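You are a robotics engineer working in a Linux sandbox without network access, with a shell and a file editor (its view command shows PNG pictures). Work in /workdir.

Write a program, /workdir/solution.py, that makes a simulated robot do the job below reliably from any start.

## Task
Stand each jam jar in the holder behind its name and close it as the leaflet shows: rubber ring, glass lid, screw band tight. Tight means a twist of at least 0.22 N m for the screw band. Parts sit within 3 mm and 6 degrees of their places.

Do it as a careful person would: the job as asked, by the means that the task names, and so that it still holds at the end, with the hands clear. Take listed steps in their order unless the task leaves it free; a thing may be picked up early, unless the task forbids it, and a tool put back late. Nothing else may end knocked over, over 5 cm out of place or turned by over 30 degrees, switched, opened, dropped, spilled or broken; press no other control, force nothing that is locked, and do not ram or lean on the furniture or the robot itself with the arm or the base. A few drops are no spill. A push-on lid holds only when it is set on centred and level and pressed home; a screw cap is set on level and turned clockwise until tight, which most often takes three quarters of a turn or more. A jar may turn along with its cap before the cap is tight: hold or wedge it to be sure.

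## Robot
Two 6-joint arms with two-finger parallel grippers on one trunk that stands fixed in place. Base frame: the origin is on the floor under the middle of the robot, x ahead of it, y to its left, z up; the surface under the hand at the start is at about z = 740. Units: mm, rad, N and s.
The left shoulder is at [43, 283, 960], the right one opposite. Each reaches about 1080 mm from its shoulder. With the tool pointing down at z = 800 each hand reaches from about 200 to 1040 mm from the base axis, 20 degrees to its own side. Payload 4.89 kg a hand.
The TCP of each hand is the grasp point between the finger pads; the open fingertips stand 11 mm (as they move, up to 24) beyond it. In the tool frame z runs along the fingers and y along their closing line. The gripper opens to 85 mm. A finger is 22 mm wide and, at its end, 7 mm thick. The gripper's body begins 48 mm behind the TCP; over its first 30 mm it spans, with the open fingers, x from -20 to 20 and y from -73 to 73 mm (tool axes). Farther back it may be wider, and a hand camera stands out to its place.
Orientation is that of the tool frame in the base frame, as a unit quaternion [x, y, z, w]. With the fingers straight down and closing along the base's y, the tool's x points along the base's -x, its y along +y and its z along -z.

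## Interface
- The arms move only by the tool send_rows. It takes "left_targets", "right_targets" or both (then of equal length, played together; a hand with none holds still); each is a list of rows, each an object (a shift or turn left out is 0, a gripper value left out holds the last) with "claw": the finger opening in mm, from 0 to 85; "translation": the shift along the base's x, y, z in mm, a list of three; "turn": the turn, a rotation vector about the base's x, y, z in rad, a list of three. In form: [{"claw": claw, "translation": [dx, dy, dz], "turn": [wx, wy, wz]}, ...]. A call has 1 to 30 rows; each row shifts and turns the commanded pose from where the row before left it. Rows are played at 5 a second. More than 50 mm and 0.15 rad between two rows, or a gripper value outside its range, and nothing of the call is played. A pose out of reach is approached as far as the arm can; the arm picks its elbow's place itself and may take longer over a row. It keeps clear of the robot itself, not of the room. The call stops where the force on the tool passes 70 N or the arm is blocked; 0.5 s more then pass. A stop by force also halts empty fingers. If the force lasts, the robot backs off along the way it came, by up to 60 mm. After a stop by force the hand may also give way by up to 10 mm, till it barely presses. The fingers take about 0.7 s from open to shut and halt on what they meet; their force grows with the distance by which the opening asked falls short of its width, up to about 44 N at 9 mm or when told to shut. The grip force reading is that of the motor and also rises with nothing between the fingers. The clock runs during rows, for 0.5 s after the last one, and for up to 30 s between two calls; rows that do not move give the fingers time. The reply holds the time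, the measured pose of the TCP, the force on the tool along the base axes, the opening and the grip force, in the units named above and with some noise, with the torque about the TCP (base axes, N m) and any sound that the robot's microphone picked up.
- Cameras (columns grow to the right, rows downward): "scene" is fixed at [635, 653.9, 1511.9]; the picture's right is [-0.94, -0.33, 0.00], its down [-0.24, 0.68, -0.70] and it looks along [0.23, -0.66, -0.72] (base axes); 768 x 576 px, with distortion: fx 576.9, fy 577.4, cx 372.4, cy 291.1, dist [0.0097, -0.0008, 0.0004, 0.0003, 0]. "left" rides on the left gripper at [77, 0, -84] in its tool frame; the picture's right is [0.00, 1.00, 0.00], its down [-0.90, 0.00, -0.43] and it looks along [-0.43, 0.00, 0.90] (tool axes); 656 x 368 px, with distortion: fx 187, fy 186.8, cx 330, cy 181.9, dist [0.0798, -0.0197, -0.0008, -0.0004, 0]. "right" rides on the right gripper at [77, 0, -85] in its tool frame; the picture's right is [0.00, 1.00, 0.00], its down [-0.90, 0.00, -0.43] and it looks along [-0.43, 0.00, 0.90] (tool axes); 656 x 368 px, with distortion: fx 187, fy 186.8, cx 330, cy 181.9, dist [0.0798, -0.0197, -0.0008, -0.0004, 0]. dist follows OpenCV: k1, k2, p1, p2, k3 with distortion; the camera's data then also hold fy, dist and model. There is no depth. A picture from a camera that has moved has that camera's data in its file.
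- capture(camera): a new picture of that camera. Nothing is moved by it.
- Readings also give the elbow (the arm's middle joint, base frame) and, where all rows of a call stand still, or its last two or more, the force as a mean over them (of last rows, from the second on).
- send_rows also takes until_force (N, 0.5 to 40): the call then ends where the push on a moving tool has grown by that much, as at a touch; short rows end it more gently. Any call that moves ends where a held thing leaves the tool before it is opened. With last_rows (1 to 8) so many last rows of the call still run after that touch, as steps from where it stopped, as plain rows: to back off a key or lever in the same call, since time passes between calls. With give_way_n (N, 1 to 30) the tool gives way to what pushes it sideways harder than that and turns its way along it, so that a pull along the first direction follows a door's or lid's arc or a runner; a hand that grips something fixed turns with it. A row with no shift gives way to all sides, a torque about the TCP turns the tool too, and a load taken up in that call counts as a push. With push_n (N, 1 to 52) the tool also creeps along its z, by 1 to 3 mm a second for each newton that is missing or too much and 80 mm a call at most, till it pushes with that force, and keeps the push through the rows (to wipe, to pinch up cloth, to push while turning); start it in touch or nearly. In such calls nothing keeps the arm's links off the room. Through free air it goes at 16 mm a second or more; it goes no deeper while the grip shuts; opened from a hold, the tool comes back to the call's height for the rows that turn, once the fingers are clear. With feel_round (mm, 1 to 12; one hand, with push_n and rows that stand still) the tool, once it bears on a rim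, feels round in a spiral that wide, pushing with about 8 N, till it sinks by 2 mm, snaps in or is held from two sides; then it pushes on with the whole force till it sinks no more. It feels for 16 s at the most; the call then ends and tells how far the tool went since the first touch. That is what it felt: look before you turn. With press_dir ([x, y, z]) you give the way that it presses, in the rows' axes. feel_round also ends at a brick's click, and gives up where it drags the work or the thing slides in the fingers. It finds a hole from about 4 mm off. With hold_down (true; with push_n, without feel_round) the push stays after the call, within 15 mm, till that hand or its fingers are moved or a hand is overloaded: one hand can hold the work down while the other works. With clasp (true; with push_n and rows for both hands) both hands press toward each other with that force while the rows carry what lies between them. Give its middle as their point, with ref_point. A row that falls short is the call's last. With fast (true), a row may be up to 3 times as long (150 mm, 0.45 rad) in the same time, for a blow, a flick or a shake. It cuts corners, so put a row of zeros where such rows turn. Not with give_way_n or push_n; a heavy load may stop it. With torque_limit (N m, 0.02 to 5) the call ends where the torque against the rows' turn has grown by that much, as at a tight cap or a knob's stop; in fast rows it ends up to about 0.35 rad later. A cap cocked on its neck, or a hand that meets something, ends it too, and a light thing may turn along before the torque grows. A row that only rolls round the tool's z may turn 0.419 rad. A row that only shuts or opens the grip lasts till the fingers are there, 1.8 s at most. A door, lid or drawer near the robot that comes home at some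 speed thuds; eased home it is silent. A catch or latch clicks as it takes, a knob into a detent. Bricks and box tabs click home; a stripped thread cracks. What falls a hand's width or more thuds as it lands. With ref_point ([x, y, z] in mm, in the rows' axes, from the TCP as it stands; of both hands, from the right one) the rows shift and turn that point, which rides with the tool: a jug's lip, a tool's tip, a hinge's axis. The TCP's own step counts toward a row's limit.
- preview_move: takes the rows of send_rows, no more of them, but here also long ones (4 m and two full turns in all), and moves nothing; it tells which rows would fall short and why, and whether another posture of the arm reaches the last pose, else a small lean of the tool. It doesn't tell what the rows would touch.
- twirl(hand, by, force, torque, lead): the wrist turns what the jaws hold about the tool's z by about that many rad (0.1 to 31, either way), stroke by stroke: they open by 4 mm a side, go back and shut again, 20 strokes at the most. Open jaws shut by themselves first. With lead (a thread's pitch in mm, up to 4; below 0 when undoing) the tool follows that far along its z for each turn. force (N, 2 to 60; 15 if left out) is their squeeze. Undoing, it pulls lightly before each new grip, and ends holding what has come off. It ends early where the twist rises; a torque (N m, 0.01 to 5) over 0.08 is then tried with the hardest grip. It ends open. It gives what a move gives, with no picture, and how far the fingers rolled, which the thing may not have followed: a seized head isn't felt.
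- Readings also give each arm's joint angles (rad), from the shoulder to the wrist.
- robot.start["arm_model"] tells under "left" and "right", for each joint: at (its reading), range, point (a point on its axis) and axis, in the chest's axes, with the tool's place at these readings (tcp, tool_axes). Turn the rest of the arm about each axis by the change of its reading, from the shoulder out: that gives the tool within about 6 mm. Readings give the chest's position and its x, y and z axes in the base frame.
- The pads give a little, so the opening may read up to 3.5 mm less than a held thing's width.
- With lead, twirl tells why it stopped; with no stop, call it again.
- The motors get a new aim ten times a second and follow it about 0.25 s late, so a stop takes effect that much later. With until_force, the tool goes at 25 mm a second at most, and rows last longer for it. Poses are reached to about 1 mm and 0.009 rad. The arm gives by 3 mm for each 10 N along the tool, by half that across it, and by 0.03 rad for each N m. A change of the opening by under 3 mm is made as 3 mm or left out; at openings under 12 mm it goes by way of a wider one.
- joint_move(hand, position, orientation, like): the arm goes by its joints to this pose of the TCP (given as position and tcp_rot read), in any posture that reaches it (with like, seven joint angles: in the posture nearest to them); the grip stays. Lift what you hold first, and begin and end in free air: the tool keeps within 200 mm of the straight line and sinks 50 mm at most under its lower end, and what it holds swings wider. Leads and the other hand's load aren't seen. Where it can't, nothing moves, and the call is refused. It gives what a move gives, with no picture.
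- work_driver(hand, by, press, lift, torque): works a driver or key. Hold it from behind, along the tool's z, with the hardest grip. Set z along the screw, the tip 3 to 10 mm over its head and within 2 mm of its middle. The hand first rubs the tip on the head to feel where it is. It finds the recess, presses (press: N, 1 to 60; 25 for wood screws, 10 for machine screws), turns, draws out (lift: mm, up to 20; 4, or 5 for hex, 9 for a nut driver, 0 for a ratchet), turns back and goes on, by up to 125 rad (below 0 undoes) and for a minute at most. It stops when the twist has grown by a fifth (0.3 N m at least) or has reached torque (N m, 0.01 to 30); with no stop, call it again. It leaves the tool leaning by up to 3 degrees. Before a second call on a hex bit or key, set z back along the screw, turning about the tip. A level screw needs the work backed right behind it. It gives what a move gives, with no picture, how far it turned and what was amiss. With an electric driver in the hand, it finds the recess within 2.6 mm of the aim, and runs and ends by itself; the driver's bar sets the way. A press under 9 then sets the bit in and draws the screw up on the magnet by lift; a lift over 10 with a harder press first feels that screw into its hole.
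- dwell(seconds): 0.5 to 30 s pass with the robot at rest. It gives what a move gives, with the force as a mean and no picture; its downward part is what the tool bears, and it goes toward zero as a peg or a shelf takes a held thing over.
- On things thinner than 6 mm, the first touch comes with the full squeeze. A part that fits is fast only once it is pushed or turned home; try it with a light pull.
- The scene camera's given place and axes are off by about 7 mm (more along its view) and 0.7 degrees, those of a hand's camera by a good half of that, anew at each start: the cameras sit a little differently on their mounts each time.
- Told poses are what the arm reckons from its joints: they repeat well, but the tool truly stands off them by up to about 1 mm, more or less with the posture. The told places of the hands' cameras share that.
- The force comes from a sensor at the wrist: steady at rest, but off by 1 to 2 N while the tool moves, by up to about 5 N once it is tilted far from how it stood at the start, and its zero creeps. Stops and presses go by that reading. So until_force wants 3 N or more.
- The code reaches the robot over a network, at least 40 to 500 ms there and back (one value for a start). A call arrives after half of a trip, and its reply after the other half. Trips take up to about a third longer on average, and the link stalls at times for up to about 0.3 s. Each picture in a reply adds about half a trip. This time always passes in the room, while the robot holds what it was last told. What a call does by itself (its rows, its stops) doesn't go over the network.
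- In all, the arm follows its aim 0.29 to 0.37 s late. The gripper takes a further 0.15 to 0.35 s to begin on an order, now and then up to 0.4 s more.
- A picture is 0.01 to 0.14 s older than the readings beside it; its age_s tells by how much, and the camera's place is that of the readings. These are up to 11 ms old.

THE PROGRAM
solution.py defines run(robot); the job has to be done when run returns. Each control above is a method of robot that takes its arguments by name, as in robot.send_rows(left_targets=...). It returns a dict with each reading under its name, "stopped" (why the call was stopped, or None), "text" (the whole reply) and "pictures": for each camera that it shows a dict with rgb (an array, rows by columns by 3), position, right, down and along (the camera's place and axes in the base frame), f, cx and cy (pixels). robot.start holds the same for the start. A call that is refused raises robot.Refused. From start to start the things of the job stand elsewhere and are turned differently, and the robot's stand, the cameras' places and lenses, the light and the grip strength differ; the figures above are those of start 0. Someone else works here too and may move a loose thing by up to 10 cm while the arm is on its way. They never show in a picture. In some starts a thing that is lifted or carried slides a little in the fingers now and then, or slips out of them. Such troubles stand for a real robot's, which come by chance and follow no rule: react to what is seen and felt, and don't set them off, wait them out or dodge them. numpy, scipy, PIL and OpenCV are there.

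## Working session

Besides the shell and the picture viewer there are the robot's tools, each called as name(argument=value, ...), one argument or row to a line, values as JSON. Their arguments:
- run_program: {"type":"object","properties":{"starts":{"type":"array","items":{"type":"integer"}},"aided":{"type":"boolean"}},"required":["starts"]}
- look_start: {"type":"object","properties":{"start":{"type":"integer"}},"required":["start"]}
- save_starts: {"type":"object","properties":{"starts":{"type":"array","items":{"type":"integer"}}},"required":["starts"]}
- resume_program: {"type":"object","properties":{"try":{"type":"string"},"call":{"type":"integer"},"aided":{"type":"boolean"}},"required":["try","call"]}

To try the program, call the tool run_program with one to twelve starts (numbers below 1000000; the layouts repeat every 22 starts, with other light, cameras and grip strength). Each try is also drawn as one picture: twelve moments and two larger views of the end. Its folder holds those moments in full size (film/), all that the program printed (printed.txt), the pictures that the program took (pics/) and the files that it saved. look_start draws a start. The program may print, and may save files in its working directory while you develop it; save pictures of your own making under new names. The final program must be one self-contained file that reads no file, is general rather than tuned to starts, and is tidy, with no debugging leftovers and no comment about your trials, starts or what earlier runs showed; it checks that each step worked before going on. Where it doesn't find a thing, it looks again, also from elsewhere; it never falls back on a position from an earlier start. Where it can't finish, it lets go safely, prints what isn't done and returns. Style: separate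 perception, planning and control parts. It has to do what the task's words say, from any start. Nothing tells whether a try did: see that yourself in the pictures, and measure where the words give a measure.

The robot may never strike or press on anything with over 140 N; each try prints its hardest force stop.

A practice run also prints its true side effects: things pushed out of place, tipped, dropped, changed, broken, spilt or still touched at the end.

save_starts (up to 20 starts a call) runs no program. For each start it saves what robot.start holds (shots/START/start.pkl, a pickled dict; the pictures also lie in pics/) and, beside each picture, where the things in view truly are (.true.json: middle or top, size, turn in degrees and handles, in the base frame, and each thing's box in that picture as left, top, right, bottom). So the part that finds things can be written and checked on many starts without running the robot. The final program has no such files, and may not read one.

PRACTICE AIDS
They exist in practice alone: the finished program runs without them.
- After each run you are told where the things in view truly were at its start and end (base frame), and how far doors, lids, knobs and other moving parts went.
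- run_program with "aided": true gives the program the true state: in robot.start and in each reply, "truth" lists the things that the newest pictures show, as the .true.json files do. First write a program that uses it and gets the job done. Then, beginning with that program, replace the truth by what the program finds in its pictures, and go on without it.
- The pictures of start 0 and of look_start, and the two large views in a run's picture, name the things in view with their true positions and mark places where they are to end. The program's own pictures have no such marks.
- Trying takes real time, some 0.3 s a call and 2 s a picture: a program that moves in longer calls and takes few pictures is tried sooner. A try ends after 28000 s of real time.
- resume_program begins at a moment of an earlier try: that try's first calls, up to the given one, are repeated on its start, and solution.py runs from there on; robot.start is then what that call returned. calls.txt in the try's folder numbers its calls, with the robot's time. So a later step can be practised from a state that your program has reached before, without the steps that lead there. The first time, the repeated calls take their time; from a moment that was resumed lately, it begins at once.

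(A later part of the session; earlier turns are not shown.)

```bash
cd /workdir; cat src/00_head.py src/10_camera.py src/20_holder.py
```

```text
"""Stand four jam jars in their holder and close each with its ring, lid and band.

The holder is drawn towards the robot, where both hands reach all pockets from straight above,
is filled in the leaflet's order, and is pushed back to its place.
Lengths are in mm, angles in rad, forces in N, all in the robot's base frame.
"""
import itertools
import math
from collections import Counter
from dataclasses import dataclass, replace
from functools import cached_property

import cv2
import numpy as np
from scipy import ndimage
from scipy.optimize import least_squares, linear_sum_assignment
from scipy.spatial.transform import Rotation

# The table and the set
TABLE = 740.0
WORK_AREA = ((570, -660), (1130, 660))
MAT_TOP, MAT_SIZE = TABLE + 12, (185.5, 309.5)
HOLDER_TOP, HOLDER_SIZE, HOLDER_CORNER = TABLE + 30, (179.6, 169.6), 16.0
POCKETS = ((-30.0, -41.0), (-30.0, 41.0), (50.0, -41.0), (50.0, 41.0))
POCKET_WIDTH = 50.0
LABEL_SIZE, LABEL_OFFSET = (17.0, 62.3), 39.0
JAR_WIDTH, JAM_LEVEL, JAR_LIP = 48.0, 52.4, 62.3
LID_PLUG = 12.7         # radius of what goes into the jar's mouth
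BAND_TOP = 825.0
FLAVOURS = {"apricot": (0.51, -0.63), "strawberry": (0.75, -0.06),  # logs of red and blue over green
            "gooseberry": (-0.10, -0.63), "plum": (0.25, 0.13)}
GLASS = (-0.09, -0.11)
REFLECTION = (0.13, -0.04)      # the lamp's tint against the glass, and each jam's direction from it
JAM_HUES = {"apricot": -0.77, "strawberry": 0.08, "gooseberry": -1.8, "plum": 0.87}
RING_WALL = 7.0         # between the fingers, with one of them inside the ring

# The robot
SIDES = {"left": 1, "right": -1}
SHOULDER = (60.0, 420.0, 960.0)
ARM_SPAN, ARM_OFFSET, WRIST_LINK, HAND_LENGTH = 809.0, 134.0, 100.0, 242.0
FINGER_WIDTH, CAMERA_OFFSET, FULLY_OPEN = 22.0, 77.0, 85.0
GAMMA = 2.2             # of the cameras' pictures

# The way of working
WORK_X = 685.0          # where the holder's middle stands while it is filled
CLEAR = BAND_TOP + 12   # nothing on the table reaches this height
STROKE = 2.0            # the wrist turns this far either way
TWIST = 0.35            # N m to which a band is tightened
SLIDE = 1.8             # mm a row: pushed faster, the holder judders on the table
TRIES = 10


# ================================================================ perception

def fingertip(opening):
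    """How far the fingertips stand beyond the TCP at this opening."""
    return math.sqrt(57.0 ** 2 - (opening / 2 - 5.5) ** 2) - 32.6


def resample(image, pixels):
    flat = np.asarray(pixels, np.float32).reshape(-1, pixels.shape[-2], 2)
    out = cv2.remap(image, flat[..., 0], flat[..., 1], cv2.INTER_CUBIC, borderMode=cv2.BORDER_REPLICATE)
    return out.reshape(pixels.shape[:-1] + image.shape[2:])


class View:
    """A picture with its camera's pose. A hand camera is placed from the tool's pose and its mount."""

    def __init__(self, picture, tool=None, mount=None):
        self.tool = tool
        self.rgb = picture["rgb"].astype(np.float32)
        self.focal = np.array([picture["f"], picture.get("fy", picture["f"])])
        self.middle = np.array([picture["cx"], picture["cy"]])
        self.dist = picture.get("dist", np.zeros(5))
        self.told = np.array([picture[k] for k in ("right", "down", "along")], float).T
        self.axes, self.origin = self.told, np.array(picture["position"], float)
        if tool is not None:
            given = np.r_[np.zeros(3), (self.origin - tool.position) @ self.told]
            self.seat(given if mount is None else mount)

    def seat(self, mount):
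        """Apply a mount: the camera's turn and its place from the TCP, both in its told axes."""
        self.mount = np.array(mount)
        self.axes = self.told @ Rotation.from_rotvec(mount[:3]).as_matrix()
        self.origin = self.tool.position + self.told @ mount[3:]

    def project(self, points):
        q = (np.asarray(points, float) - self.origin) @ self.axes
        depth = np.maximum(q[..., 2], 1e-3)
        x, y = q[..., 0] / depth, q[..., 1] / depth
        r2 = np.minimum(x * x + y * y, 3.5)
        k1, k2, p1, p2, k3 = self.dist
        g = 1 + r2 * (k1 + r2 * (k2 + r2 * k3))
        lens = np.stack([x * g + 2 * p1 * x * y + p2 * (r2 + 2 * x * x),
                         y * g + p1 * (r2 + 2 * y * y) + 2 * p2 * x * y], -1)
        return np.clip(lens * self.focal + self.middle, -1e4, 1e4)

    def sample(self, pixels):
        return np.clip(resample(self.rgb, pixels), 0, 255)

    @cached_property
    def edges(self):
        return np.dstack(edge_field(self.rgb, 1.0, 0.4))

    def colours(self, points):
        return self.sample(self.project(points))

    def sees(self, points):
        """Which points lie inside the picture and are not behind the gripper."""
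        uv = self.project(points)
        rows, cols = self.rgb.shape[:2]
        seen = (uv > 4).all(-1) & (uv[..., 0] < cols - 5) & (uv[..., 1] < rows - 5)
        if self.tool is None:
            return seen
        eye = self.tool.local(self.origin)
        ray = self.tool.local(points) - eye
        half, tip = self.tool.opening / 2, fingertip(self.tool.opening)
        for plane in (12.0, 0.0, -12.0):
            along = (plane - eye[0]) / np.minimum(ray[..., 0], -1e-6)
            side, back = np.abs(eye[1] + along * ray[..., 1]), tip - eye[2] - along * ray[..., 2]
            inner = half - 2 - np.maximum(back - 36, 0) * max(half - 10, 0) / 34
            outer = np.where(back > 33, 85, half + 11 + 0.3 * back)
            seen &= ~((along < 1) & (((back > -2.5) & (side > inner) & (side < outer)) | (back > 68)))
        return seen

    def plan(self, low, high, height, step):
        """The level plane at this height as a map (rows along x), its points and its valid part."""
        x, y = np.meshgrid(np.arange(low[0], high[0], step), np.arange(low[1], high[1], step),
                           indexing="ij")
        points = np.stack([x, y, np.full(x.shape, float(height))], -1)
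        return self.colours(points), points, self.sees(points)


class Tool:
    """Pose and opening of a gripper."""

    def __init__(self, position, rotation, opening):
        self.position, self.rotation, self.opening = np.array(position, float), rotation, opening

    def local(self, points):
        return (np.asarray(points, float) - self.position) @ self.rotation.as_matrix()


def turned(points, yaw):
    """Points turned about the vertical."""
    c, s = math.cos(yaw), math.sin(yaw)
    return np.asarray(points, float) @ np.array([[c, s, 0], [-s, c, 0], [0, 0, 1]])


def up(height):
    return np.array([0.0, 0.0, height])


def distance(a, b):
    """Distance as seen from above."""
    return math.hypot(a[0] - b[0], a[1] - b[1])


def wrap(angle, period=2 * math.pi):
    return (angle + period / 2) % period - period / 2


def box_distance(points, size, corner=0.0):
    """Distance of points from a rounded rectangle about the origin, below 0 inside it."""
    beyond = np.abs(np.asarray(points)[..., :2]) - (np.array(size) / 2 - corner)
    return np.linalg.norm(np.maximum(beyond, 0), axis=-1) + np.minimum(beyond.max(-1), 0) - corner


class Outline:
    """Edges of a thing: points, tangents, and the side (1 left, -1 right, 0 either) that is bright."""

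    def __init__(self, points, tangents, bright=0):
        self.points, self.tangents = np.asarray(points, float), np.asarray(tangents, float)
        self.bright = np.zeros(len(self.points)) + bright

    def __add__(self, other):
        return Outline(np.vstack([self.points, other.points]),
                       np.vstack([self.tangents, other.tangents]), np.r_[self.bright, other.bright])

    def only(self, keep):
        return Outline(self.points[keep], self.tangents[keep], self.bright[keep])

    def at(self, position, yaw=0.0):
        return Outline(turned(self.points, yaw) + position, turned(self.tangents, yaw), self.bright)

    def tilted(self, about_x, about_y):
        turn = Rotation.from_rotvec(np.radians([about_x, about_y, 0]))
        return Outline(turn.apply(self.points), turn.apply(self.tangents), self.bright)

    @staticmethod
    def circle(radius, height=0.0, bright=0):
        a = np.linspace(0, 2 * math.pi, int(4 * radius), endpoint=False)
        return Outline(np.c_[radius * np.cos(a), radius * np.sin(a), 0 * a + height],
                       np.c_[-np.sin(a), np.cos(a), 0 * a], bright)

    @staticmethod
    def line(start, end):
        start, end = np.array(start, float), np.array(end, float)
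        length = np.linalg.norm(end - start)
        points = np.linspace(start, end, int(length / 1.5) + 1)
        return Outline(points, np.tile((end - start) / length, (len(points), 1)))

    @staticmethod
    def rectangle(middle, size, corner, bright=0, height=0.0):
        points, tangents = [], []
        for k in range(4):
            out, run = size[k % 2] / 2, size[1 - k % 2] / 2 - corner
            along = np.linspace(-run, run, int(run) + 1)
            side = np.c_[0 * along + out, along, 0 * along + height]
            points.append(turned(side, k * math.pi / 2) + [middle[0], middle[1], 0])
            tangents.append(turned(np.tile([0, 1, 0], (len(along), 1)), k * math.pi / 2))
        return Outline(np.vstack(points), np.vstack(tangents), bright)


def trace(view, outline, reach):
    """Look across each outline point, so many pixels either way, for the picture's edge.

    Returns the edge pixels, the unit normals in the picture, and weights (0 where none is found).
    """
    uv = view.project(outline.points)
    along = view.project(outline.points + 0.5 * outline.tangents) - uv
    along /= np.linalg.norm(along, axis=1, keepdims=True) + 1e-9
    normal = np.c_[along[:, 1], -along[:, 0]]
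    steps = np.arange(-reach - 1, reach + 1.01, 0.25)
    line = uv[:, None] + steps[None, :, None] * normal[:, None]
    profile = sum(view.sample(line + k * along[:, None]) for k in (-1, 0, 1)) / 3
    index, steps = np.arange(len(uv)), steps[4:-4]

    def crests(values):
        """The steepness along each profile where it peaks, and the exact place of the peak."""
        slope = values[:, 6:] - values[:, :-6]
        size = np.linalg.norm(slope, axis=2) * (slope.sum(2) * outline.bright[:, None] >= 0)
        before, top, after = size[:, :-2], size[:, 1:-1], size[:, 2:]
        place = steps + 0.125 * (before - after) / np.minimum(before - 2 * top + after, -1e-6)
        return top * ((top >= before) & (top > after)), place

    height, place = crests(profile)
    best = np.argmax(height * np.exp(-(steps / (1.2 * reach)) ** 2), axis=1)
    shift, contrast = place[index, best], height[index, best] / (profile.mean((1, 2)) + 30)
    height, place = crests(255 * (profile / 255) ** GAMMA)    # in linear light, blur does not shift an edge
    height *= np.abs(place - shift[:, None]) < 1
    shift = np.where(height.any(1), place[index, height.argmax(1)], shift)
    found = (contrast > 0.06) & view.sees(outline.points)
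    weight = np.sqrt(np.minimum(contrast / 0.4, 1)) * found
    return uv + np.where(found, shift, 0)[:, None] * normal, normal, weight


def misfit(view, points, edges):
    pixels, normal, weight = edges
    return ((view.project(points) - pixels) * normal).sum(1) * weight


def fit(view, shape, pose, reaches=(4, 2, 1.5)):
    """Refine pose so that the outline shape(pose) lies on the picture's edges.

    Returns the pose and the share of the outline's points that have an edge on them.
    """
    pose = np.array(pose, float)
    for reach in reaches:
        edges = trace(view, shape(pose), reach)
        if np.count_nonzero(edges[2]) < 12:
            return pose, 0.0
        step = least_squares(lambda d: np.r_[misfit(view, shape(pose + d).points, edges), 0.02 * d],
                             np.zeros(len(pose)), loss="cauchy", f_scale=reach / 4, max_nfev=15)
        pose = pose + step.x
    points = shape(pose).points
    close = (edges[2] > 0) & (np.abs(misfit(view, points, edges)) < 0.7 * edges[2])
    return pose, close.sum() / max(view.sees(points).sum(), 0.5 * len(points))


def edge_field(image, valid, blur=0.7):
    """Direction of the edges in a map, as a doubled angle, with a length of at most 1."""
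    smooth = cv2.GaussianBlur(image, (0, 0), blur)
    gx, gy = np.gradient(smooth, axis=0), np.gradient(smooth, axis=1)
    floor = (0.05 * (smooth.mean(2) + 30)) ** 2
    scale = valid / ((gx * gx + gy * gy).sum(2) + floor)
    return [cv2.GaussianBlur((part.sum(2) * scale).astype(np.float32), (0, 0), blur)
            for part in (gx * gx - gy * gy, 2 * gx * gy)]


def match(field, outline, step):
    """For each cell of a map, how well a level outline laid there agrees with the edges."""
    cells = np.round(outline.points[:, :2] / step).astype(int)
    half = np.abs(cells).max()
    tx, ty = outline.tangents[:, 0], outline.tangents[:, 1]
    score = 0
    for part, value in zip(field, (ty * ty - tx * tx, -2 * tx * ty)):
        kernel = np.zeros((2 * half + 1, 2 * half + 1), np.float32)
        np.add.at(kernel, tuple((cells + half).T), value / len(cells))
        score = score + cv2.filter2D(part, -1, kernel, borderType=cv2.BORDER_CONSTANT)
    return score


def agreement(view, outline, shifts=np.zeros((1, 3))):
    """For each of these small shifts, how well the outline agrees with the picture's edges."""
    outline = outline.only(view.sees(outline.points))
    if len(outline.points) < 12:
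        return np.zeros(len(shifts))
    du, dv = (view.project(outline.points + 0.5 * outline.tangents) - view.project(outline.points)).T
    wanted = np.c_[du * du - dv * dv, -2 * du * dv] / (du * du + dv * dv + 1e-9)[:, None]
    return (resample(view.edges, view.project(outline.points + shifts[:, None])) * wanted).sum(2).mean(1)


def grid(xs=(0,), ys=(0,), zs=(0,)):
    return np.stack(np.meshgrid(xs, ys, zs), -1).reshape(-1, 3).astype(float)


def peaks(score, points, least, apart):
    """The points at which a score map peaks, best first."""
    top = (score >= cv2.dilate(score, np.ones((apart, apart), np.uint8))) & (score > least)
    return points[top][np.argsort(-score[top])]


@dataclass
class Holder:
    """Pose of the holder: its x axis runs from the front row of pockets to the back row."""
    x: float
    y: float
    yaw: float

    def point(self, ahead, left, height=HOLDER_TOP):
        return turned([ahead, left, height], self.yaw) + [self.x, self.y, 0]

    def pocket(self, index, height=HOLDER_TOP):
        return self.point(*POCKETS[index], height)

    def gap(self, points):
        """How far points lie beside the holder, as seen from above."""
        return box_distance(turned(points - self.point(0, 0), -self.yaw), HOLDER_SIZE, HOLDER_CORNER)


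def hidden(eye, points, holder, filled, margin):
    """Which points the holder and its jars, grown by a margin, hide from an eye."""
    def passing(height):
        part = np.maximum(height - points[:, 2:], 0) / (eye[2] - points[:, 2:])
        return points + part * (eye - points)

    behind = (points[:, 2] < HOLDER_TOP - 2) & (holder.gap(passing(HOLDER_TOP)) < margin)
    for index, height in itertools.product(filled, np.linspace(HOLDER_TOP, BAND_TOP + 4 * margin - 8, 6)):
        ray = turned(passing(height) - holder.pocket(index), -holder.yaw)
        behind |= box_distance(ray, (JAR_WIDTH, JAR_WIDTH)) < margin
    return behind


def holder_outline(filled=()):
    """Name labels and the rims of the empty pockets."""
    outline = Outline.rectangle((0, 0), HOLDER_SIZE, HOLDER_CORNER)
    for index, (ahead, left) in enumerate(POCKETS):
        outline += Outline.rectangle((ahead - LABEL_OFFSET, left), LABEL_SIZE, 2, -1)
        if index not in filled:
            outline += Outline.rectangle((ahead, left), (POCKET_WIDTH, POCKET_WIDTH), 2, -1)
    return outline


def holder_shape(view, holder, filled):
    """The holder's outline, less what its jars hide, as a function of (x, y, 100 * yaw[, rise])."""
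    outline = holder_outline(filled)
    placed = outline.at([holder.x, holder.y, HOLDER_TOP], holder.yaw).points
    outline = outline.only(~hidden(view.origin, placed, holder, filled, 3))
    return lambda pose: outline.at([pose[0], pose[1], HOLDER_TOP + sum(pose[3:])], pose[2] / 100)


def refine_holder(view, holder, filled, rough=False):
    """A rough fit also frees the height, which takes up most of a camera's mount error."""
    start = [holder.x, holder.y, 100 * holder.yaw] + [0.0] * rough
    pose, share = fit(view, holder_shape(view, holder, filled), start,
                      (5, 4, 2, 1.5) if rough else (3, 2, 1.5))
    return Holder(pose[0], pose[1], pose[2] / 100), share


def align_holder(view, holder):
    """The empty holder's pose (x, y, 100 * yaw, rise) for a camera that may be off by a centimetre or two."""
    steps = np.arange(-18, 18.1, 1.5)
    shifts = grid(steps, steps, np.arange(-20, 20.1, 4))
    outline = holder_outline().at(holder.point(0, 0), holder.yaw).only(slice(None, None, 4))
    dx, dy, rise = shifts[agreement(view, outline, shifts).argmax()]
    start = [holder.x + dx, holder.y + dy, 100 * holder.yaw, rise]
    return fit(view, holder_shape(view, holder, ()), start, (5, 4, 3, 2, 1.5))[0]


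def find_holder(view, filled=()):
    """The holder anywhere in the picture, or None."""
    step = 2.5
    image, points, valid = view.plan(*WORK_AREA, HOLDER_TOP, step)
    field, outline, found = edge_field(image, valid), holder_outline(filled), []
    for yaw in np.radians(np.arange(-75, 76, 3)):
        score = match(field, outline.at([0, 0, 0], yaw), step)
        found += [(score.max(), Holder(*points.reshape(-1, 3)[score.argmax(), :2], yaw))]
    found.sort(key=lambda item: -item[0])
    holder, share = max((refine_holder(view, guess, filled, True) for _, guess in found[:3]),
                        key=lambda item: item[1])
    return holder if share > 0.5 else None


def calibrate(views, holder):
    """The mount error of a hand camera, from pictures of the holder at several turns of the wrist.

    Returns it with the holder's pose and the worst share of matching edges among the pictures.
    """
    poses, shape = [align_holder(view, holder) for view in views], holder_shape(views[0], holder, ())
    prior, scale = views[0].mount, np.r_[np.full(3, 0.01), np.ones(3)]

    def residuals(state, traced):
        for view in views:
            view.seat(prior + state[3:] * scale)
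        return [misfit(view, shape(state[:3]).points, edges) for view, edges in zip(views, traced)]

    state = np.r_[np.mean(poses, 0)[:3], np.zeros(6)]
    for reach in (2.5, 2, 1.5):
        traced = [trace(view, shape(pose), reach) for view, pose in zip(views, poses)]
        state = least_squares(lambda s: np.concatenate(residuals(s, traced) + [0.05 * s[3:]]), state,
                              loss="soft_l1" if reach > 2 else "cauchy", f_scale=reach / 4).x
        errors = residuals(state, traced)
        poses = [state[:3]] * len(views)
    share = min(np.mean(np.abs(error[edges[2] > 0]) < 0.7) if edges[2].any() else 0.0
                for error, edges in zip(errors, traced))
    return views[0].mount, Holder(state[0], state[1], state[2] / 100), share


def find_mat(view, sign):
    """Place and turn (x, y, yaw) of the parts' mat on this side, or None."""
    step = 4.0
    image, points, valid = view.plan(*WORK_AREA, MAT_TOP, step)
    field, top = edge_field(image, valid), Outline.rectangle((0, 0), MAT_SIZE, 10, -1)
    beside = sign * points[..., 1] > 100
    score, yaw = max(((match(field, top.at([0, 0, 0], yaw), step) * beside, yaw)
                      for yaw in np.radians(np.arange(-30, 31, 2))), key=lambda item: item[0].max())
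    middle = points.reshape(-1, 3)[score.argmax()]
    sight = turned(view.origin - middle, -yaw) - top.points
    near = np.cross(sight, top.tangents)[:, 2] > 0
    outline = top.only(~near) + top.only(near).at(up(TABLE - MAT_TOP))
    pose, share = fit(view, lambda p: outline.at([p[0], p[1], MAT_TOP + p[3]], p[2] / 100),
                      [middle[0], middle[1], 100 * yaw, 0], (8, 5, 3, 2))
    return np.array([pose[0], pose[1], pose[2] / 100]) if share > 0.45 else None
```

```bash
cd /workdir; cat src/30_parts.py src/40_held.py src/45_fallen.py
```

```text
@dataclass(frozen=True)
class Kind:
    """A kind of part. Heights count from its underside (a lid's: of its disc)."""
    name: str
    side: str       # the hand on whose side it is laid out
    radius: float   # of its top face
    hole: float
    height: float   # of its top face
    width: float    # between the fingers
    pinch: float    # height of the fingertips when they take it
    rests: tuple    # heights on which it may lie, the usual one first
    seat: float     # height at which it belongs in the holder


JAR = Kind("jar", "left", 21.15, 13.55, 60.0, 48.0, 27.0, (MAT_TOP, TABLE), MAT_TOP)
RING = Kind("rubber ring", "left", 21.1, 16.6, 4.0, 42.2, -6.5,
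            (MAT_TOP + 8, MAT_TOP, TABLE, HOLDER_TOP), JAR.seat + 60)
LID = Kind("glass lid", "right", 20.9, 0.0, 7.5, 42.2, 1.5,
           (MAT_TOP, MAT_TOP + 6, TABLE + 6, HOLDER_TOP + 6), JAR.seat + 64)
BAND = Kind("screw band", "right", 23.55, 14.95, 20.7, 49.5, 5.0, (MAT_TOP, TABLE, HOLDER_TOP), JAR.seat + 53)
FALLEN = Kind("fallen jar", "left", 31.0, 0.0, 48.0, 48.0, 14.0, (TABLE,), 0.0)
KINDS = (JAR, RING, LID, BAND)


@dataclass
class Part:
    kind: Kind
    position: np.ndarray
    share: float = 1.0
    yaw: float = 0.0
    slope: float = 0.0      # of a leaning ring, which rises in the direction of its yaw
    jam: np.ndarray = None  # tint of a jar's jam

    @property
    def on_holder(self):
        return self.position[2] >= HOLDER_TOP


@dataclass
class Hold:
    """A part in the fingers: its underside from the TCP, and the hand's lean with which it is level."""
    kind: Kind
    offset: np.ndarray
    lean: float
    width: float


def facing(eye, radius, height):
    """The near and the far arc of a circle, as seen from the eye."""
    circle = Outline.circle(radius, height)
    near = circle.points[:, :2] @ eye[:2] > radius ** 2
    return circle.only(near), circle.only(~near)


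def floor_arc(eye, radius, low, high):
    """What shows of a hole's lower edge through its upper one."""
    circle = Outline.circle(radius, low)
    through = circle.points + (eye - circle.points) * (high - low) / (eye[2] - low)
    return circle.only(np.hypot(through[:, 0], through[:, 1]) < radius)


def mouth_outline(eye):
    """The edge of the jam in a jar, and the mouth's lip where it shows apart from that or hides it."""
    lip = Outline.circle(JAR.hole, JAR_LIP)
    behind = lip.points + (lip.points - eye) * (JAR_LIP - JAM_LEVEL) / (eye[2] - JAR_LIP)
    gap = np.hypot(behind[:, 0], behind[:, 1]) - JAR.hole
    return floor_arc(eye, JAR.hole, JAM_LEVEL, JAR_LIP) + lip.only((gap < 0) | (gap > 2.5))


def top_face(kind):
    outline = Outline.circle(kind.radius, kind.height)
    return outline + Outline.circle(kind.hole, kind.height) if kind.hole else outline


def part_outline(kind, eye, held=False):
    """The edges that a part shows to an eye, whose place is given from the part's underside."""
    if kind is JAR:
        return Outline.circle(kind.radius, kind.height) + mouth_outline(eye) + facing(eye, 20.6, 48)[0]
    if not held:
        return top_face(kind)
    if kind is LID:
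        return top_face(kind) + Outline.circle(kind.width / 2) + facing(eye, LID_PLUG, 0)[1]
    return (facing(eye, kind.radius, kind.height)[1] + facing(eye, kind.width / 2, 0)[0]
            + facing(eye, kind.hole, kind.height)[0]
            + floor_arc(eye, kind.hole, 0 if kind is RING else kind.height - 8, kind.height))


def ring_colour(view, position, radius, height):
    return np.median(view.colours(Outline.circle(radius, height).points + position), axis=0) + 1


def looks_like(view, kind, position):
    """Whether the colours of the top face and of its middle are those of this kind."""
    red, green, blue = face = ring_colour(view, position, 19.0, kind.height)
    core = ring_colour(view, position, 6.0, kind.height - 4)
    if kind is RING:
        return red > 1.35 * green and core[0] < 1.25 * core[1]
    if kind is BAND:
        brass = red > 215 or blue < 0.85 * green < 0.95 * red < 1.55 * green
        return brass and (core[0] < 0.8 * red or core[2] > 1.4 * blue)
    glass = face.min() > 215 or (red < 1.08 * green and blue > 0.75 * green)
    plain = np.ptp(core / face) < 0.22 * np.max(core / face) and core.sum() > 0.8 * face.sum()
    return glass and (plain or kind is JAR)


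def measure(view, kind, position, spread):
    """The part that lies within about spread of this position, at the same height."""
    outline = part_outline(kind, view.origin - position).at(position)
    steps = np.linspace(-spread, spread, 15)
    shifts = grid(steps, steps)
    start = shifts[agreement(view, outline, shifts).argmax()]
    shift, share = fit(view, lambda pose: outline.at([*pose, 0]), start[:2], (2, 1.5))
    return Part(kind, position + [*shift, 0], share)


def measure_leaning(view, position):
    """The ring near this position, whichever way it leans."""
    def shape(pose):
        outline = part_outline(RING, view.origin - position, True).tilted(*pose[3:])
        return outline.at(position + pose[:3])

    shifts, fits = grid(np.arange(-15, 15.1, 1.5), np.arange(-15, 15.1, 1.5)), []
    for direction in np.radians(np.arange(0, 360, 45)):
        tilt = turned([16, 0, 0], direction)[:2]
        shift = shifts[agreement(view, shape(np.r_[0, 0, 0, tilt]), shifts).argmax()]
        fits.append(fit(view, shape, np.r_[shift, tilt], (3, 2, 1.5)))
    pose, share = max(fits, key=lambda item: item[1] - 0.003 * np.linalg.norm(item[0][2:]))
    return Part(RING, position + pose[:3], share, math.atan2(pose[3], -pose[4]),
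                math.radians(math.hypot(*pose[3:])))


def find_parts(view, kind, rests):
    """All parts of this kind that the picture shows on these heights, the clearest first."""
    step, found = 1.5, []
    low = np.maximum(WORK_AREA[0], view.origin[:2] - [200, 300])
    high = np.minimum(WORK_AREA[1], view.origin[:2] + [300, 300])
    for rest in rests:
        image, points, valid = view.plan(low, high, rest + kind.height, step)
        score = match(edge_field(image, valid), top_face(kind), step)
        for peak in peaks(score, points, 0.2, 15)[:10]:
            part = measure(view, kind, peak - up(kind.height), 6 if kind is JAR else 2)
            least = {JAR: 0.55, RING: 0.4}.get(kind, 0.7) if rest == kind.rests[0] else 0.68
            if part.share > least and looks_like(view, kind, part.position):
                found.append(part)
    found.sort(key=lambda part: -part.share - 0.15 * (part.position[2] == kind.rests[0]))
    return [part for index, part in enumerate(found)
            if all(distance(part.position, other.position) > 30 for other in found[:index])]


def jar_body(eye):
    """The level edges on the faces that a square jar turns to the eye, and its upright outer edges."""
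    lines = []
    for quarter in range(4):
        yaw = quarter * math.pi / 2
        ahead, beside = turned(eye, -yaw)[:2]
        if ahead > 34:
            lines += [Outline.line((24, -16, z), (24, 16, z)).at([0, 0, 0], yaw) for z in (3.5, 9, 20, 39.5)]
        else:
            lines.append(Outline.line((23, -16, 44), (23, 16, 44)).at([0, 0, 0], yaw))
    return sum(lines[1:], lines[0])


def jar_yaw(view, position):
    """The turn of a standing jar, up to quarter turns."""
    yaws = np.radians(np.arange(-45, 45, 2.0))
    scores = [agreement(view, jar_body(turned(view.origin - position, -yaw)).at(position, yaw),
                        grid((-0.7, 0, 0.7))).max() for yaw in yaws]
    return float(yaws[np.argmax(scores)])


def measure_closely(view, part):
    """A part's place and what it rests on, from a picture taken just above it; None if it has gone."""
    kind, options = part.kind, []
    for rest in (rest for rest in kind.rests if (rest >= HOLDER_TOP) == part.on_holder):
        sight = part.position + up(kind.height) - view.origin
        guess = part.position + sight * (rest - part.position[2]) / sight[2]
        options.append(measure(view, kind, guess, 6))
    best = max(options, key=lambda option: option.share)
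    outline = part_outline(kind, view.origin - best.position)
    free, _ = fit(view, outline.at, best.position, (2, 1.5))
    seen, part = part, min(options, key=lambda option: abs(option.position[2] - free[2])
                           - 2 * (option.position[2] == kind.rests[0]))
    if kind is RING and part.share < 0.8 and not part.on_holder:
        leaning = measure_leaning(view, seen.position)
        if leaning.share > max(part.share + 0.1, 0.65) and TABLE - 3 < leaning.position[2] < MAT_TOP + 14:
            if leaning.slope > 0.15:
                return leaning
            rest = min(kind.rests, key=lambda rest: abs(rest - leaning.position[2]))
            part = measure(view, kind, np.r_[leaning.position[:2], rest], 2)
    if part.share < 0.6 or not looks_like(view, kind, part.position):
        return None
    if kind is JAR:
        part.yaw, part.jam = jar_yaw(view, part.position), jam_in_mouth(view, part.position)
    return part


def measure_nearby(view, part):
    """The same for a part that lies some centimetres from where it was expected."""
    near = [other for other in find_parts(view, part.kind, part.kind.rests)
            if distance(other.position, part.position) < 35 and other.on_holder == part.on_holder]
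    return measure_closely(view, near[0]) if near else None


def measure_hold(view, hold):
    """How the part sits in the fingers now, or None if the picture does not show it there."""
    yaw, tcp = yaw_of(view.tool.rotation), view.tool.position
    outline = part_outline(hold.kind, turned(view.origin - tcp, -yaw) - hold.offset, True)

    def shape(pose):
        return outline.tilted(0, sum(pose[3:])).at(hold.offset + pose[:3]).at(tcp, yaw)

    shifts = grid(np.arange(-9.0, 9.1), (0,), np.arange(-10.0, 3.1))
    starts = []
    for pitch in (0, -6, 6, -12, 12, -20, 20):
        score = agreement(view, shape([0, 0, 0, pitch]), turned(shifts, yaw))
        starts.append((score.max(), [*shifts[score.argmax()], pitch]))
    pose, share = max((fit(view, shape, start, (3, 2, 1.5)) for start in (np.zeros(3), starts[0][1][:3])),
                      key=lambda item: item[1] - 0.01 * np.linalg.norm(item[0]))
    tilted, tilted_share = fit(view, shape, max(starts, key=lambda item: item[0])[1], (2, 1.5))
    if abs(tilted[3]) > 3 and tilted_share > share + 0.05:
        pose, share = tilted, tilted_share
    if share < 0.6:
        return None
    pitch = math.radians(sum(pose[3:]))
    offset = Rotation.from_euler("y", -pitch).apply(hold.offset + pose[:3])
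    return Hold(hold.kind, offset, hold.lean + pitch, hold.width)


def tint(colours):
    red, green, blue = np.median(np.reshape(colours, (-1, 3)), axis=0) + 4
    return np.log([red / green, blue / green])


def read_names(view, holder):
    """The flavour that each pocket's label stands for, by the labels' colours."""
    patch = grid((-7, -6, 6, 7), np.arange(-28.0, 29.0))
    tints = [tint(view.colours(turned(patch, holder.yaw) + holder.point(ahead - LABEL_OFFSET, left)))
             for ahead, left in POCKETS]
    cost = [[np.sum((seen - known) ** 2) for known in FLAVOURS.values()] for seen in tints]
    return [list(FLAVOURS)[index] for index in linear_sum_assignment(cost)[1]]


def jam_tint(view, colours, position):
    """The tint of jam against that of its jar's rim, which takes out the camera's colour cast."""
    return tint(colours) - tint(view.colours(Outline.circle(18.5, JAR.height).points + position))


def jam_in_mouth(view, position):
    """The tint of the jam in a standing jar, where it reflects least."""
    points = grid(np.arange(-11, 11.1), np.arange(-11, 11.1), (JAM_LEVEL,))
    eye = view.origin - position
    through = points + (eye - points) * (JAR_LIP - JAM_LEVEL) / (eye[2] - JAM_LEVEL)
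    shown = (np.hypot(*points.T[:2]) < 11) & (np.hypot(*through.T[:2]) < 11.5)
    colours = view.colours(points[shown] + position)
    return jam_tint(view, colours[colours[:, 1] <= np.percentile(colours[:, 1], 25)], position)


def read_jar(view, hold, earlier):
    """The flavour of the jar in the fingers, and whether its label faces the camera.

    The jam's tint behind the glass is taken together with the one that was seen earlier in the mouth.
    """
    yaw = yaw_of(view.tool.rotation)
    position = view.tool.position + turned(hold.offset, yaw)
    jam, label = (view.colours(turned(grid((-JAR_WIDTH / 2,), np.arange(-13.0, 13.5), heights), yaw) + position)
                  for heights in (np.arange(42.0, 46.5), np.arange(23.0, 37.0)))
    red, blue = (jam_tint(view, jam, position) + earlier) / 2 - REFLECTION
    flavour = min(JAM_HUES, key=lambda name: abs(wrap(math.atan2(blue, red) - JAM_HUES[name])))
    return flavour, bool(np.percentile(label[:, 2], 70) > 1.8 * np.median(jam[:, 2]) + 11)


def find_mouth(view, middle, bare):
    """The open jar straight below the camera. The edge of its mouth is that of the lip or of the jam."""
    def shape(pose):
        outline = Outline.circle(JAR.hole, pose[2], -1)
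        if bare:
            outline += Outline.circle(JAR.radius, JAR.height)
        return outline.at([middle[0] + pose[0], middle[1] + pose[1], JAR.seat])

    shifts, fits = grid(np.arange(-3, 3.1, 0.5), np.arange(-3, 3.1, 0.5)), []
    for height in (JAM_LEVEL, JAR_LIP):
        start = shifts[agreement(view, shape([0, 0, height]), shifts).argmax()] + up(height)
        fits.append(fit(view, shape, start, (2, 1.5)))
    pose, share = max(fits, key=lambda item: item[1])
    return Part(JAR, np.r_[middle + pose[:2], JAR.seat], share)


def measure_seated(view, kind, middle):
    """The lid or band on the jar straight below the camera; a band may not be screwed down yet."""
    rises = np.arange(-1.25, 5.5 if kind is BAND else 0.5, 1.25)
    return max((measure(view, kind, np.r_[middle, kind.seat + rise], 3) for rise in rises),
               key=lambda part: part.share)


def ring_offset(view, middle):
    """How far the ring on a jar lies from the jar's middle."""
    rough = measure(view, RING, np.r_[middle, RING.seat], 12)
    return measure(view, RING, rough.position, 2).position[:2] - middle


def has_ring(view, middle, lidded, expected):
    """Whether rubber shows on a jar's rim; through a lid it shows darker and redder than the lip.

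    A rim that is white with glare tells nothing against what is expected.
    """
    height = LID.seat + 6 if lidded else RING.seat + RING.height
    rim, lip = (view.colours(Outline.circle(radius, height).points + [*middle, 0]) + 4 for radius in (19, 14.5))
    redness = rim[:, 0] / rim[:, 1]
    if lidded:
        shows = (np.median(rim[:, 1]) < 0.93 * np.median(lip[:, 1])
                 or np.median(redness) > 1.04 * np.median(lip[:, 0] / lip[:, 1]))
    else:
        shows = np.percentile(redness, 88 if expected else 50) > 1.3
    return bool(shows or (expected and np.median(rim.min(1)) > 220))


def read_pocket(view, middle, stack, flavour):
    """The parts in a pocket that should hold this stack, and the middle of the top one; None if unclear."""
    core = tint(view.colours(Outline.circle(6.0).points + [*middle, RING.seat]))
    lidded = bool(np.linalg.norm(core - GLASS) < np.linalg.norm(core - FLAVOURS[flavour]))
    kinds = [LID] * lidded + [BAND] * (BAND in stack or (lidded and LID in stack))
    top = max((measure_seated(view, kind, middle) for kind in kinds), key=lambda part: part.share, default=None)
    if top is None or (stack[-1] in (JAR, RING) and top.share < 0.7):
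        lidded, top = False, find_mouth(view, middle, not has_ring(view, middle, False, RING in stack))
    if top.share < 0.55 or distance(top.position, middle) > 4:
        return None
    middle = top.position[:2]
    ringed = RING in stack if top.kind is BAND else has_ring(view, middle, lidded, RING in stack)
    return [JAR] + [RING] * ringed + [LID] * lidded + [BAND] * (top.kind is BAND), middle


def pocket_is_empty(view, holder, index):
    rim = Outline.rectangle((0, 0), (POCKET_WIDTH, POCKET_WIDTH), 2, -1).at(holder.pocket(index), holder.yaw)
    return fit(view, lambda shift: rim.at([*shift, 0]), (0, 0), (2, 1.5))[1] > 0.7


def gather(views, masks, holder, filled, area, step):
    """The cells of a volume over this area, and for each the mean of the masks that show it.

    Near pictures count more. Cells within the holder, where nothing can lie, are -1.
    """
    z, x, y = np.meshgrid(np.arange(TABLE + 2, TABLE + 72, step),
                          *(np.arange(low, high, step) for low, high in zip(*area)), indexing="ij")
    cells = np.stack([x, y, z], -1)
    marks = np.array([resample(mask, view.project(cells)) for view, mask in zip(views, masks)])
    lit = marks.sum(0) > 0.8
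    points = cells[lit]
    weights = np.array([view.sees(points) * ~hidden(view.origin, points, holder, filled, -2)
                        / np.maximum(((points - view.origin) ** 2).sum(1) / 300 ** 2, 1) for view in views])
    volume = np.zeros(lit.shape, np.float32)
    volume[lit] = (weights * marks[:, lit]).sum(0) / (weights.sum(0) + 0.5)
    volume[(z < HOLDER_TOP - 2) & (holder.gap(cells) < -3)] = -1
    return cells, volume


def tints(view):
    """The logs of red and of blue over green, pixel by pixel."""
    logs = np.log(cv2.GaussianBlur(view.rgb, (0, 0), 0.7) + 10)
    return logs[..., 0] - logs[..., 1], logs[..., 2] - logs[..., 1]


def thin_line_brush(view):
    width = 2 * round(1000 / (view.origin[2] - HOLDER_TOP)) + 5
    return np.ones((width, width), np.uint8)


def rubber_mask(view):
    """The thin red lines in a picture."""
    red, _ = tints(view)
    ridge = cv2.morphologyEx(red, cv2.MORPH_TOPHAT, thin_line_brush(view))
    return np.clip(np.minimum(ridge - 0.15, red - 0.2) / 0.25, 0, 1)


def jam_mask(view, flavours):
    """The patches in a picture that have the colour of one of these jams."""
    red, blue = tints(view)
    hues = np.array([JAM_HUES[flavour] for flavour in flavours])
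    near = np.abs(wrap(np.arctan2(blue, red)[..., None] - hues)).min(-1) < 0.5
    mask = near & (np.hypot(red, blue) > 0.25) & (view.rgb.max(-1) > 35)
    return (mask * (rubber_mask(view) < 0.5)).astype(np.float32)


def find_stray_rings(views, holder, filled, area=WORK_AREA, step=4.0):
    """Rings in this area, however they lean, the clearest first."""
    cells, volume = gather(views, [rubber_mask(view) for view in views], holder, filled, area, step)
    border = math.ceil(RING.radius / step)
    near = np.argwhere(ndimage.uniform_filter(np.maximum(volume, 0), 2 * border + 1) > 0.01)
    padded = np.pad(volume, border, constant_values=-0.2)
    strides = np.array(padded.strides) // padded.itemsize
    middles = (near + border) @ strides

    def mean_on(radius, yaw, slope):
        points = Outline.circle(radius).tilted(0, -math.degrees(slope)).at(up(0), yaw).points[::3]
        offsets = np.round(points[:, [2, 0, 1]] / step).astype(int) @ strides
        return padded.ravel()[middles + offsets[:, None]].mean(0)

    scores, poses = np.zeros(len(near)), np.zeros((len(near), 2))
    for slope in np.linspace(0, math.pi / 2, round(24 / step) + 1):
        for yaw in np.linspace(0, 2 * math.pi, 1 + int(96 / step * math.sin(slope)), endpoint=False):
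            score = mean_on((RING.radius + RING.hole) / 2, yaw, slope) - np.maximum(mean_on(8, yaw, slope), 0)
            poses[score > scores] = yaw, slope
            scores = np.maximum(scores, score)
    rings, places = [], cells[tuple(near.T)]
    while scores.max(initial=0) > 0.15 and len(rings) < 4:
        best = scores.argmax()
        rings.append(Part(RING, places[best] - up(RING.height / 2), scores[best], *poses[best]))
        scores[np.linalg.norm(places - places[best], axis=1) < 30] = 0
    return rings


def find_fallen_jar(views, holder, filled, flavours):
    """The place of a jar with one of these jams, however it lies, or None."""
    cells, volume = gather(views, [jam_mask(view, flavours) for view in views], holder, filled, WORK_AREA, 4.0)
    score = ndimage.uniform_filter(volume, 11, mode="constant")
    best = np.unravel_index(score.argmax(), score.shape)
    return cells[best] - up(FALLEN.height / 2) if score[best] > 0.2 else None


def fallen_outline():
    """The edges of a jar on its side, as seen from above; its mouth points along x."""
    outline = facing(np.array([-200.0, 0, 0]), JAR.radius, JAR.height)[0]
    for height in (3.5, 44):
        outline += Outline.line((-23, -17, height), (-23, 17, height))
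    for side in (-1, 1):
        outline += Outline.line((-18, 23 * side, 5), (-18, 23 * side, 42))
        outline += Outline.line((0, 21 * side, 50), (0, 21 * side, 60))
    return outline.at(up(-JAR_LIP / 2)).tilted(0, 90).at(up(FALLEN.height / 2))


def measure_fallen(view, position):
    """The jar that lies on its side near this position; its yaw is the direction of its mouth."""
    outline, steps = fallen_outline(), np.arange(-16, 16.1, 2)
    shifts, yaws = grid(steps, steps), np.radians(np.arange(-180, 180, 5))
    scores = np.array([agreement(view, outline.at(position, yaw), shifts) for yaw in yaws])
    turn, shift = np.unravel_index(scores.argmax(), scores.shape)
    return Part(FALLEN, position + shifts[shift], scores.max(), yaws[turn])
```

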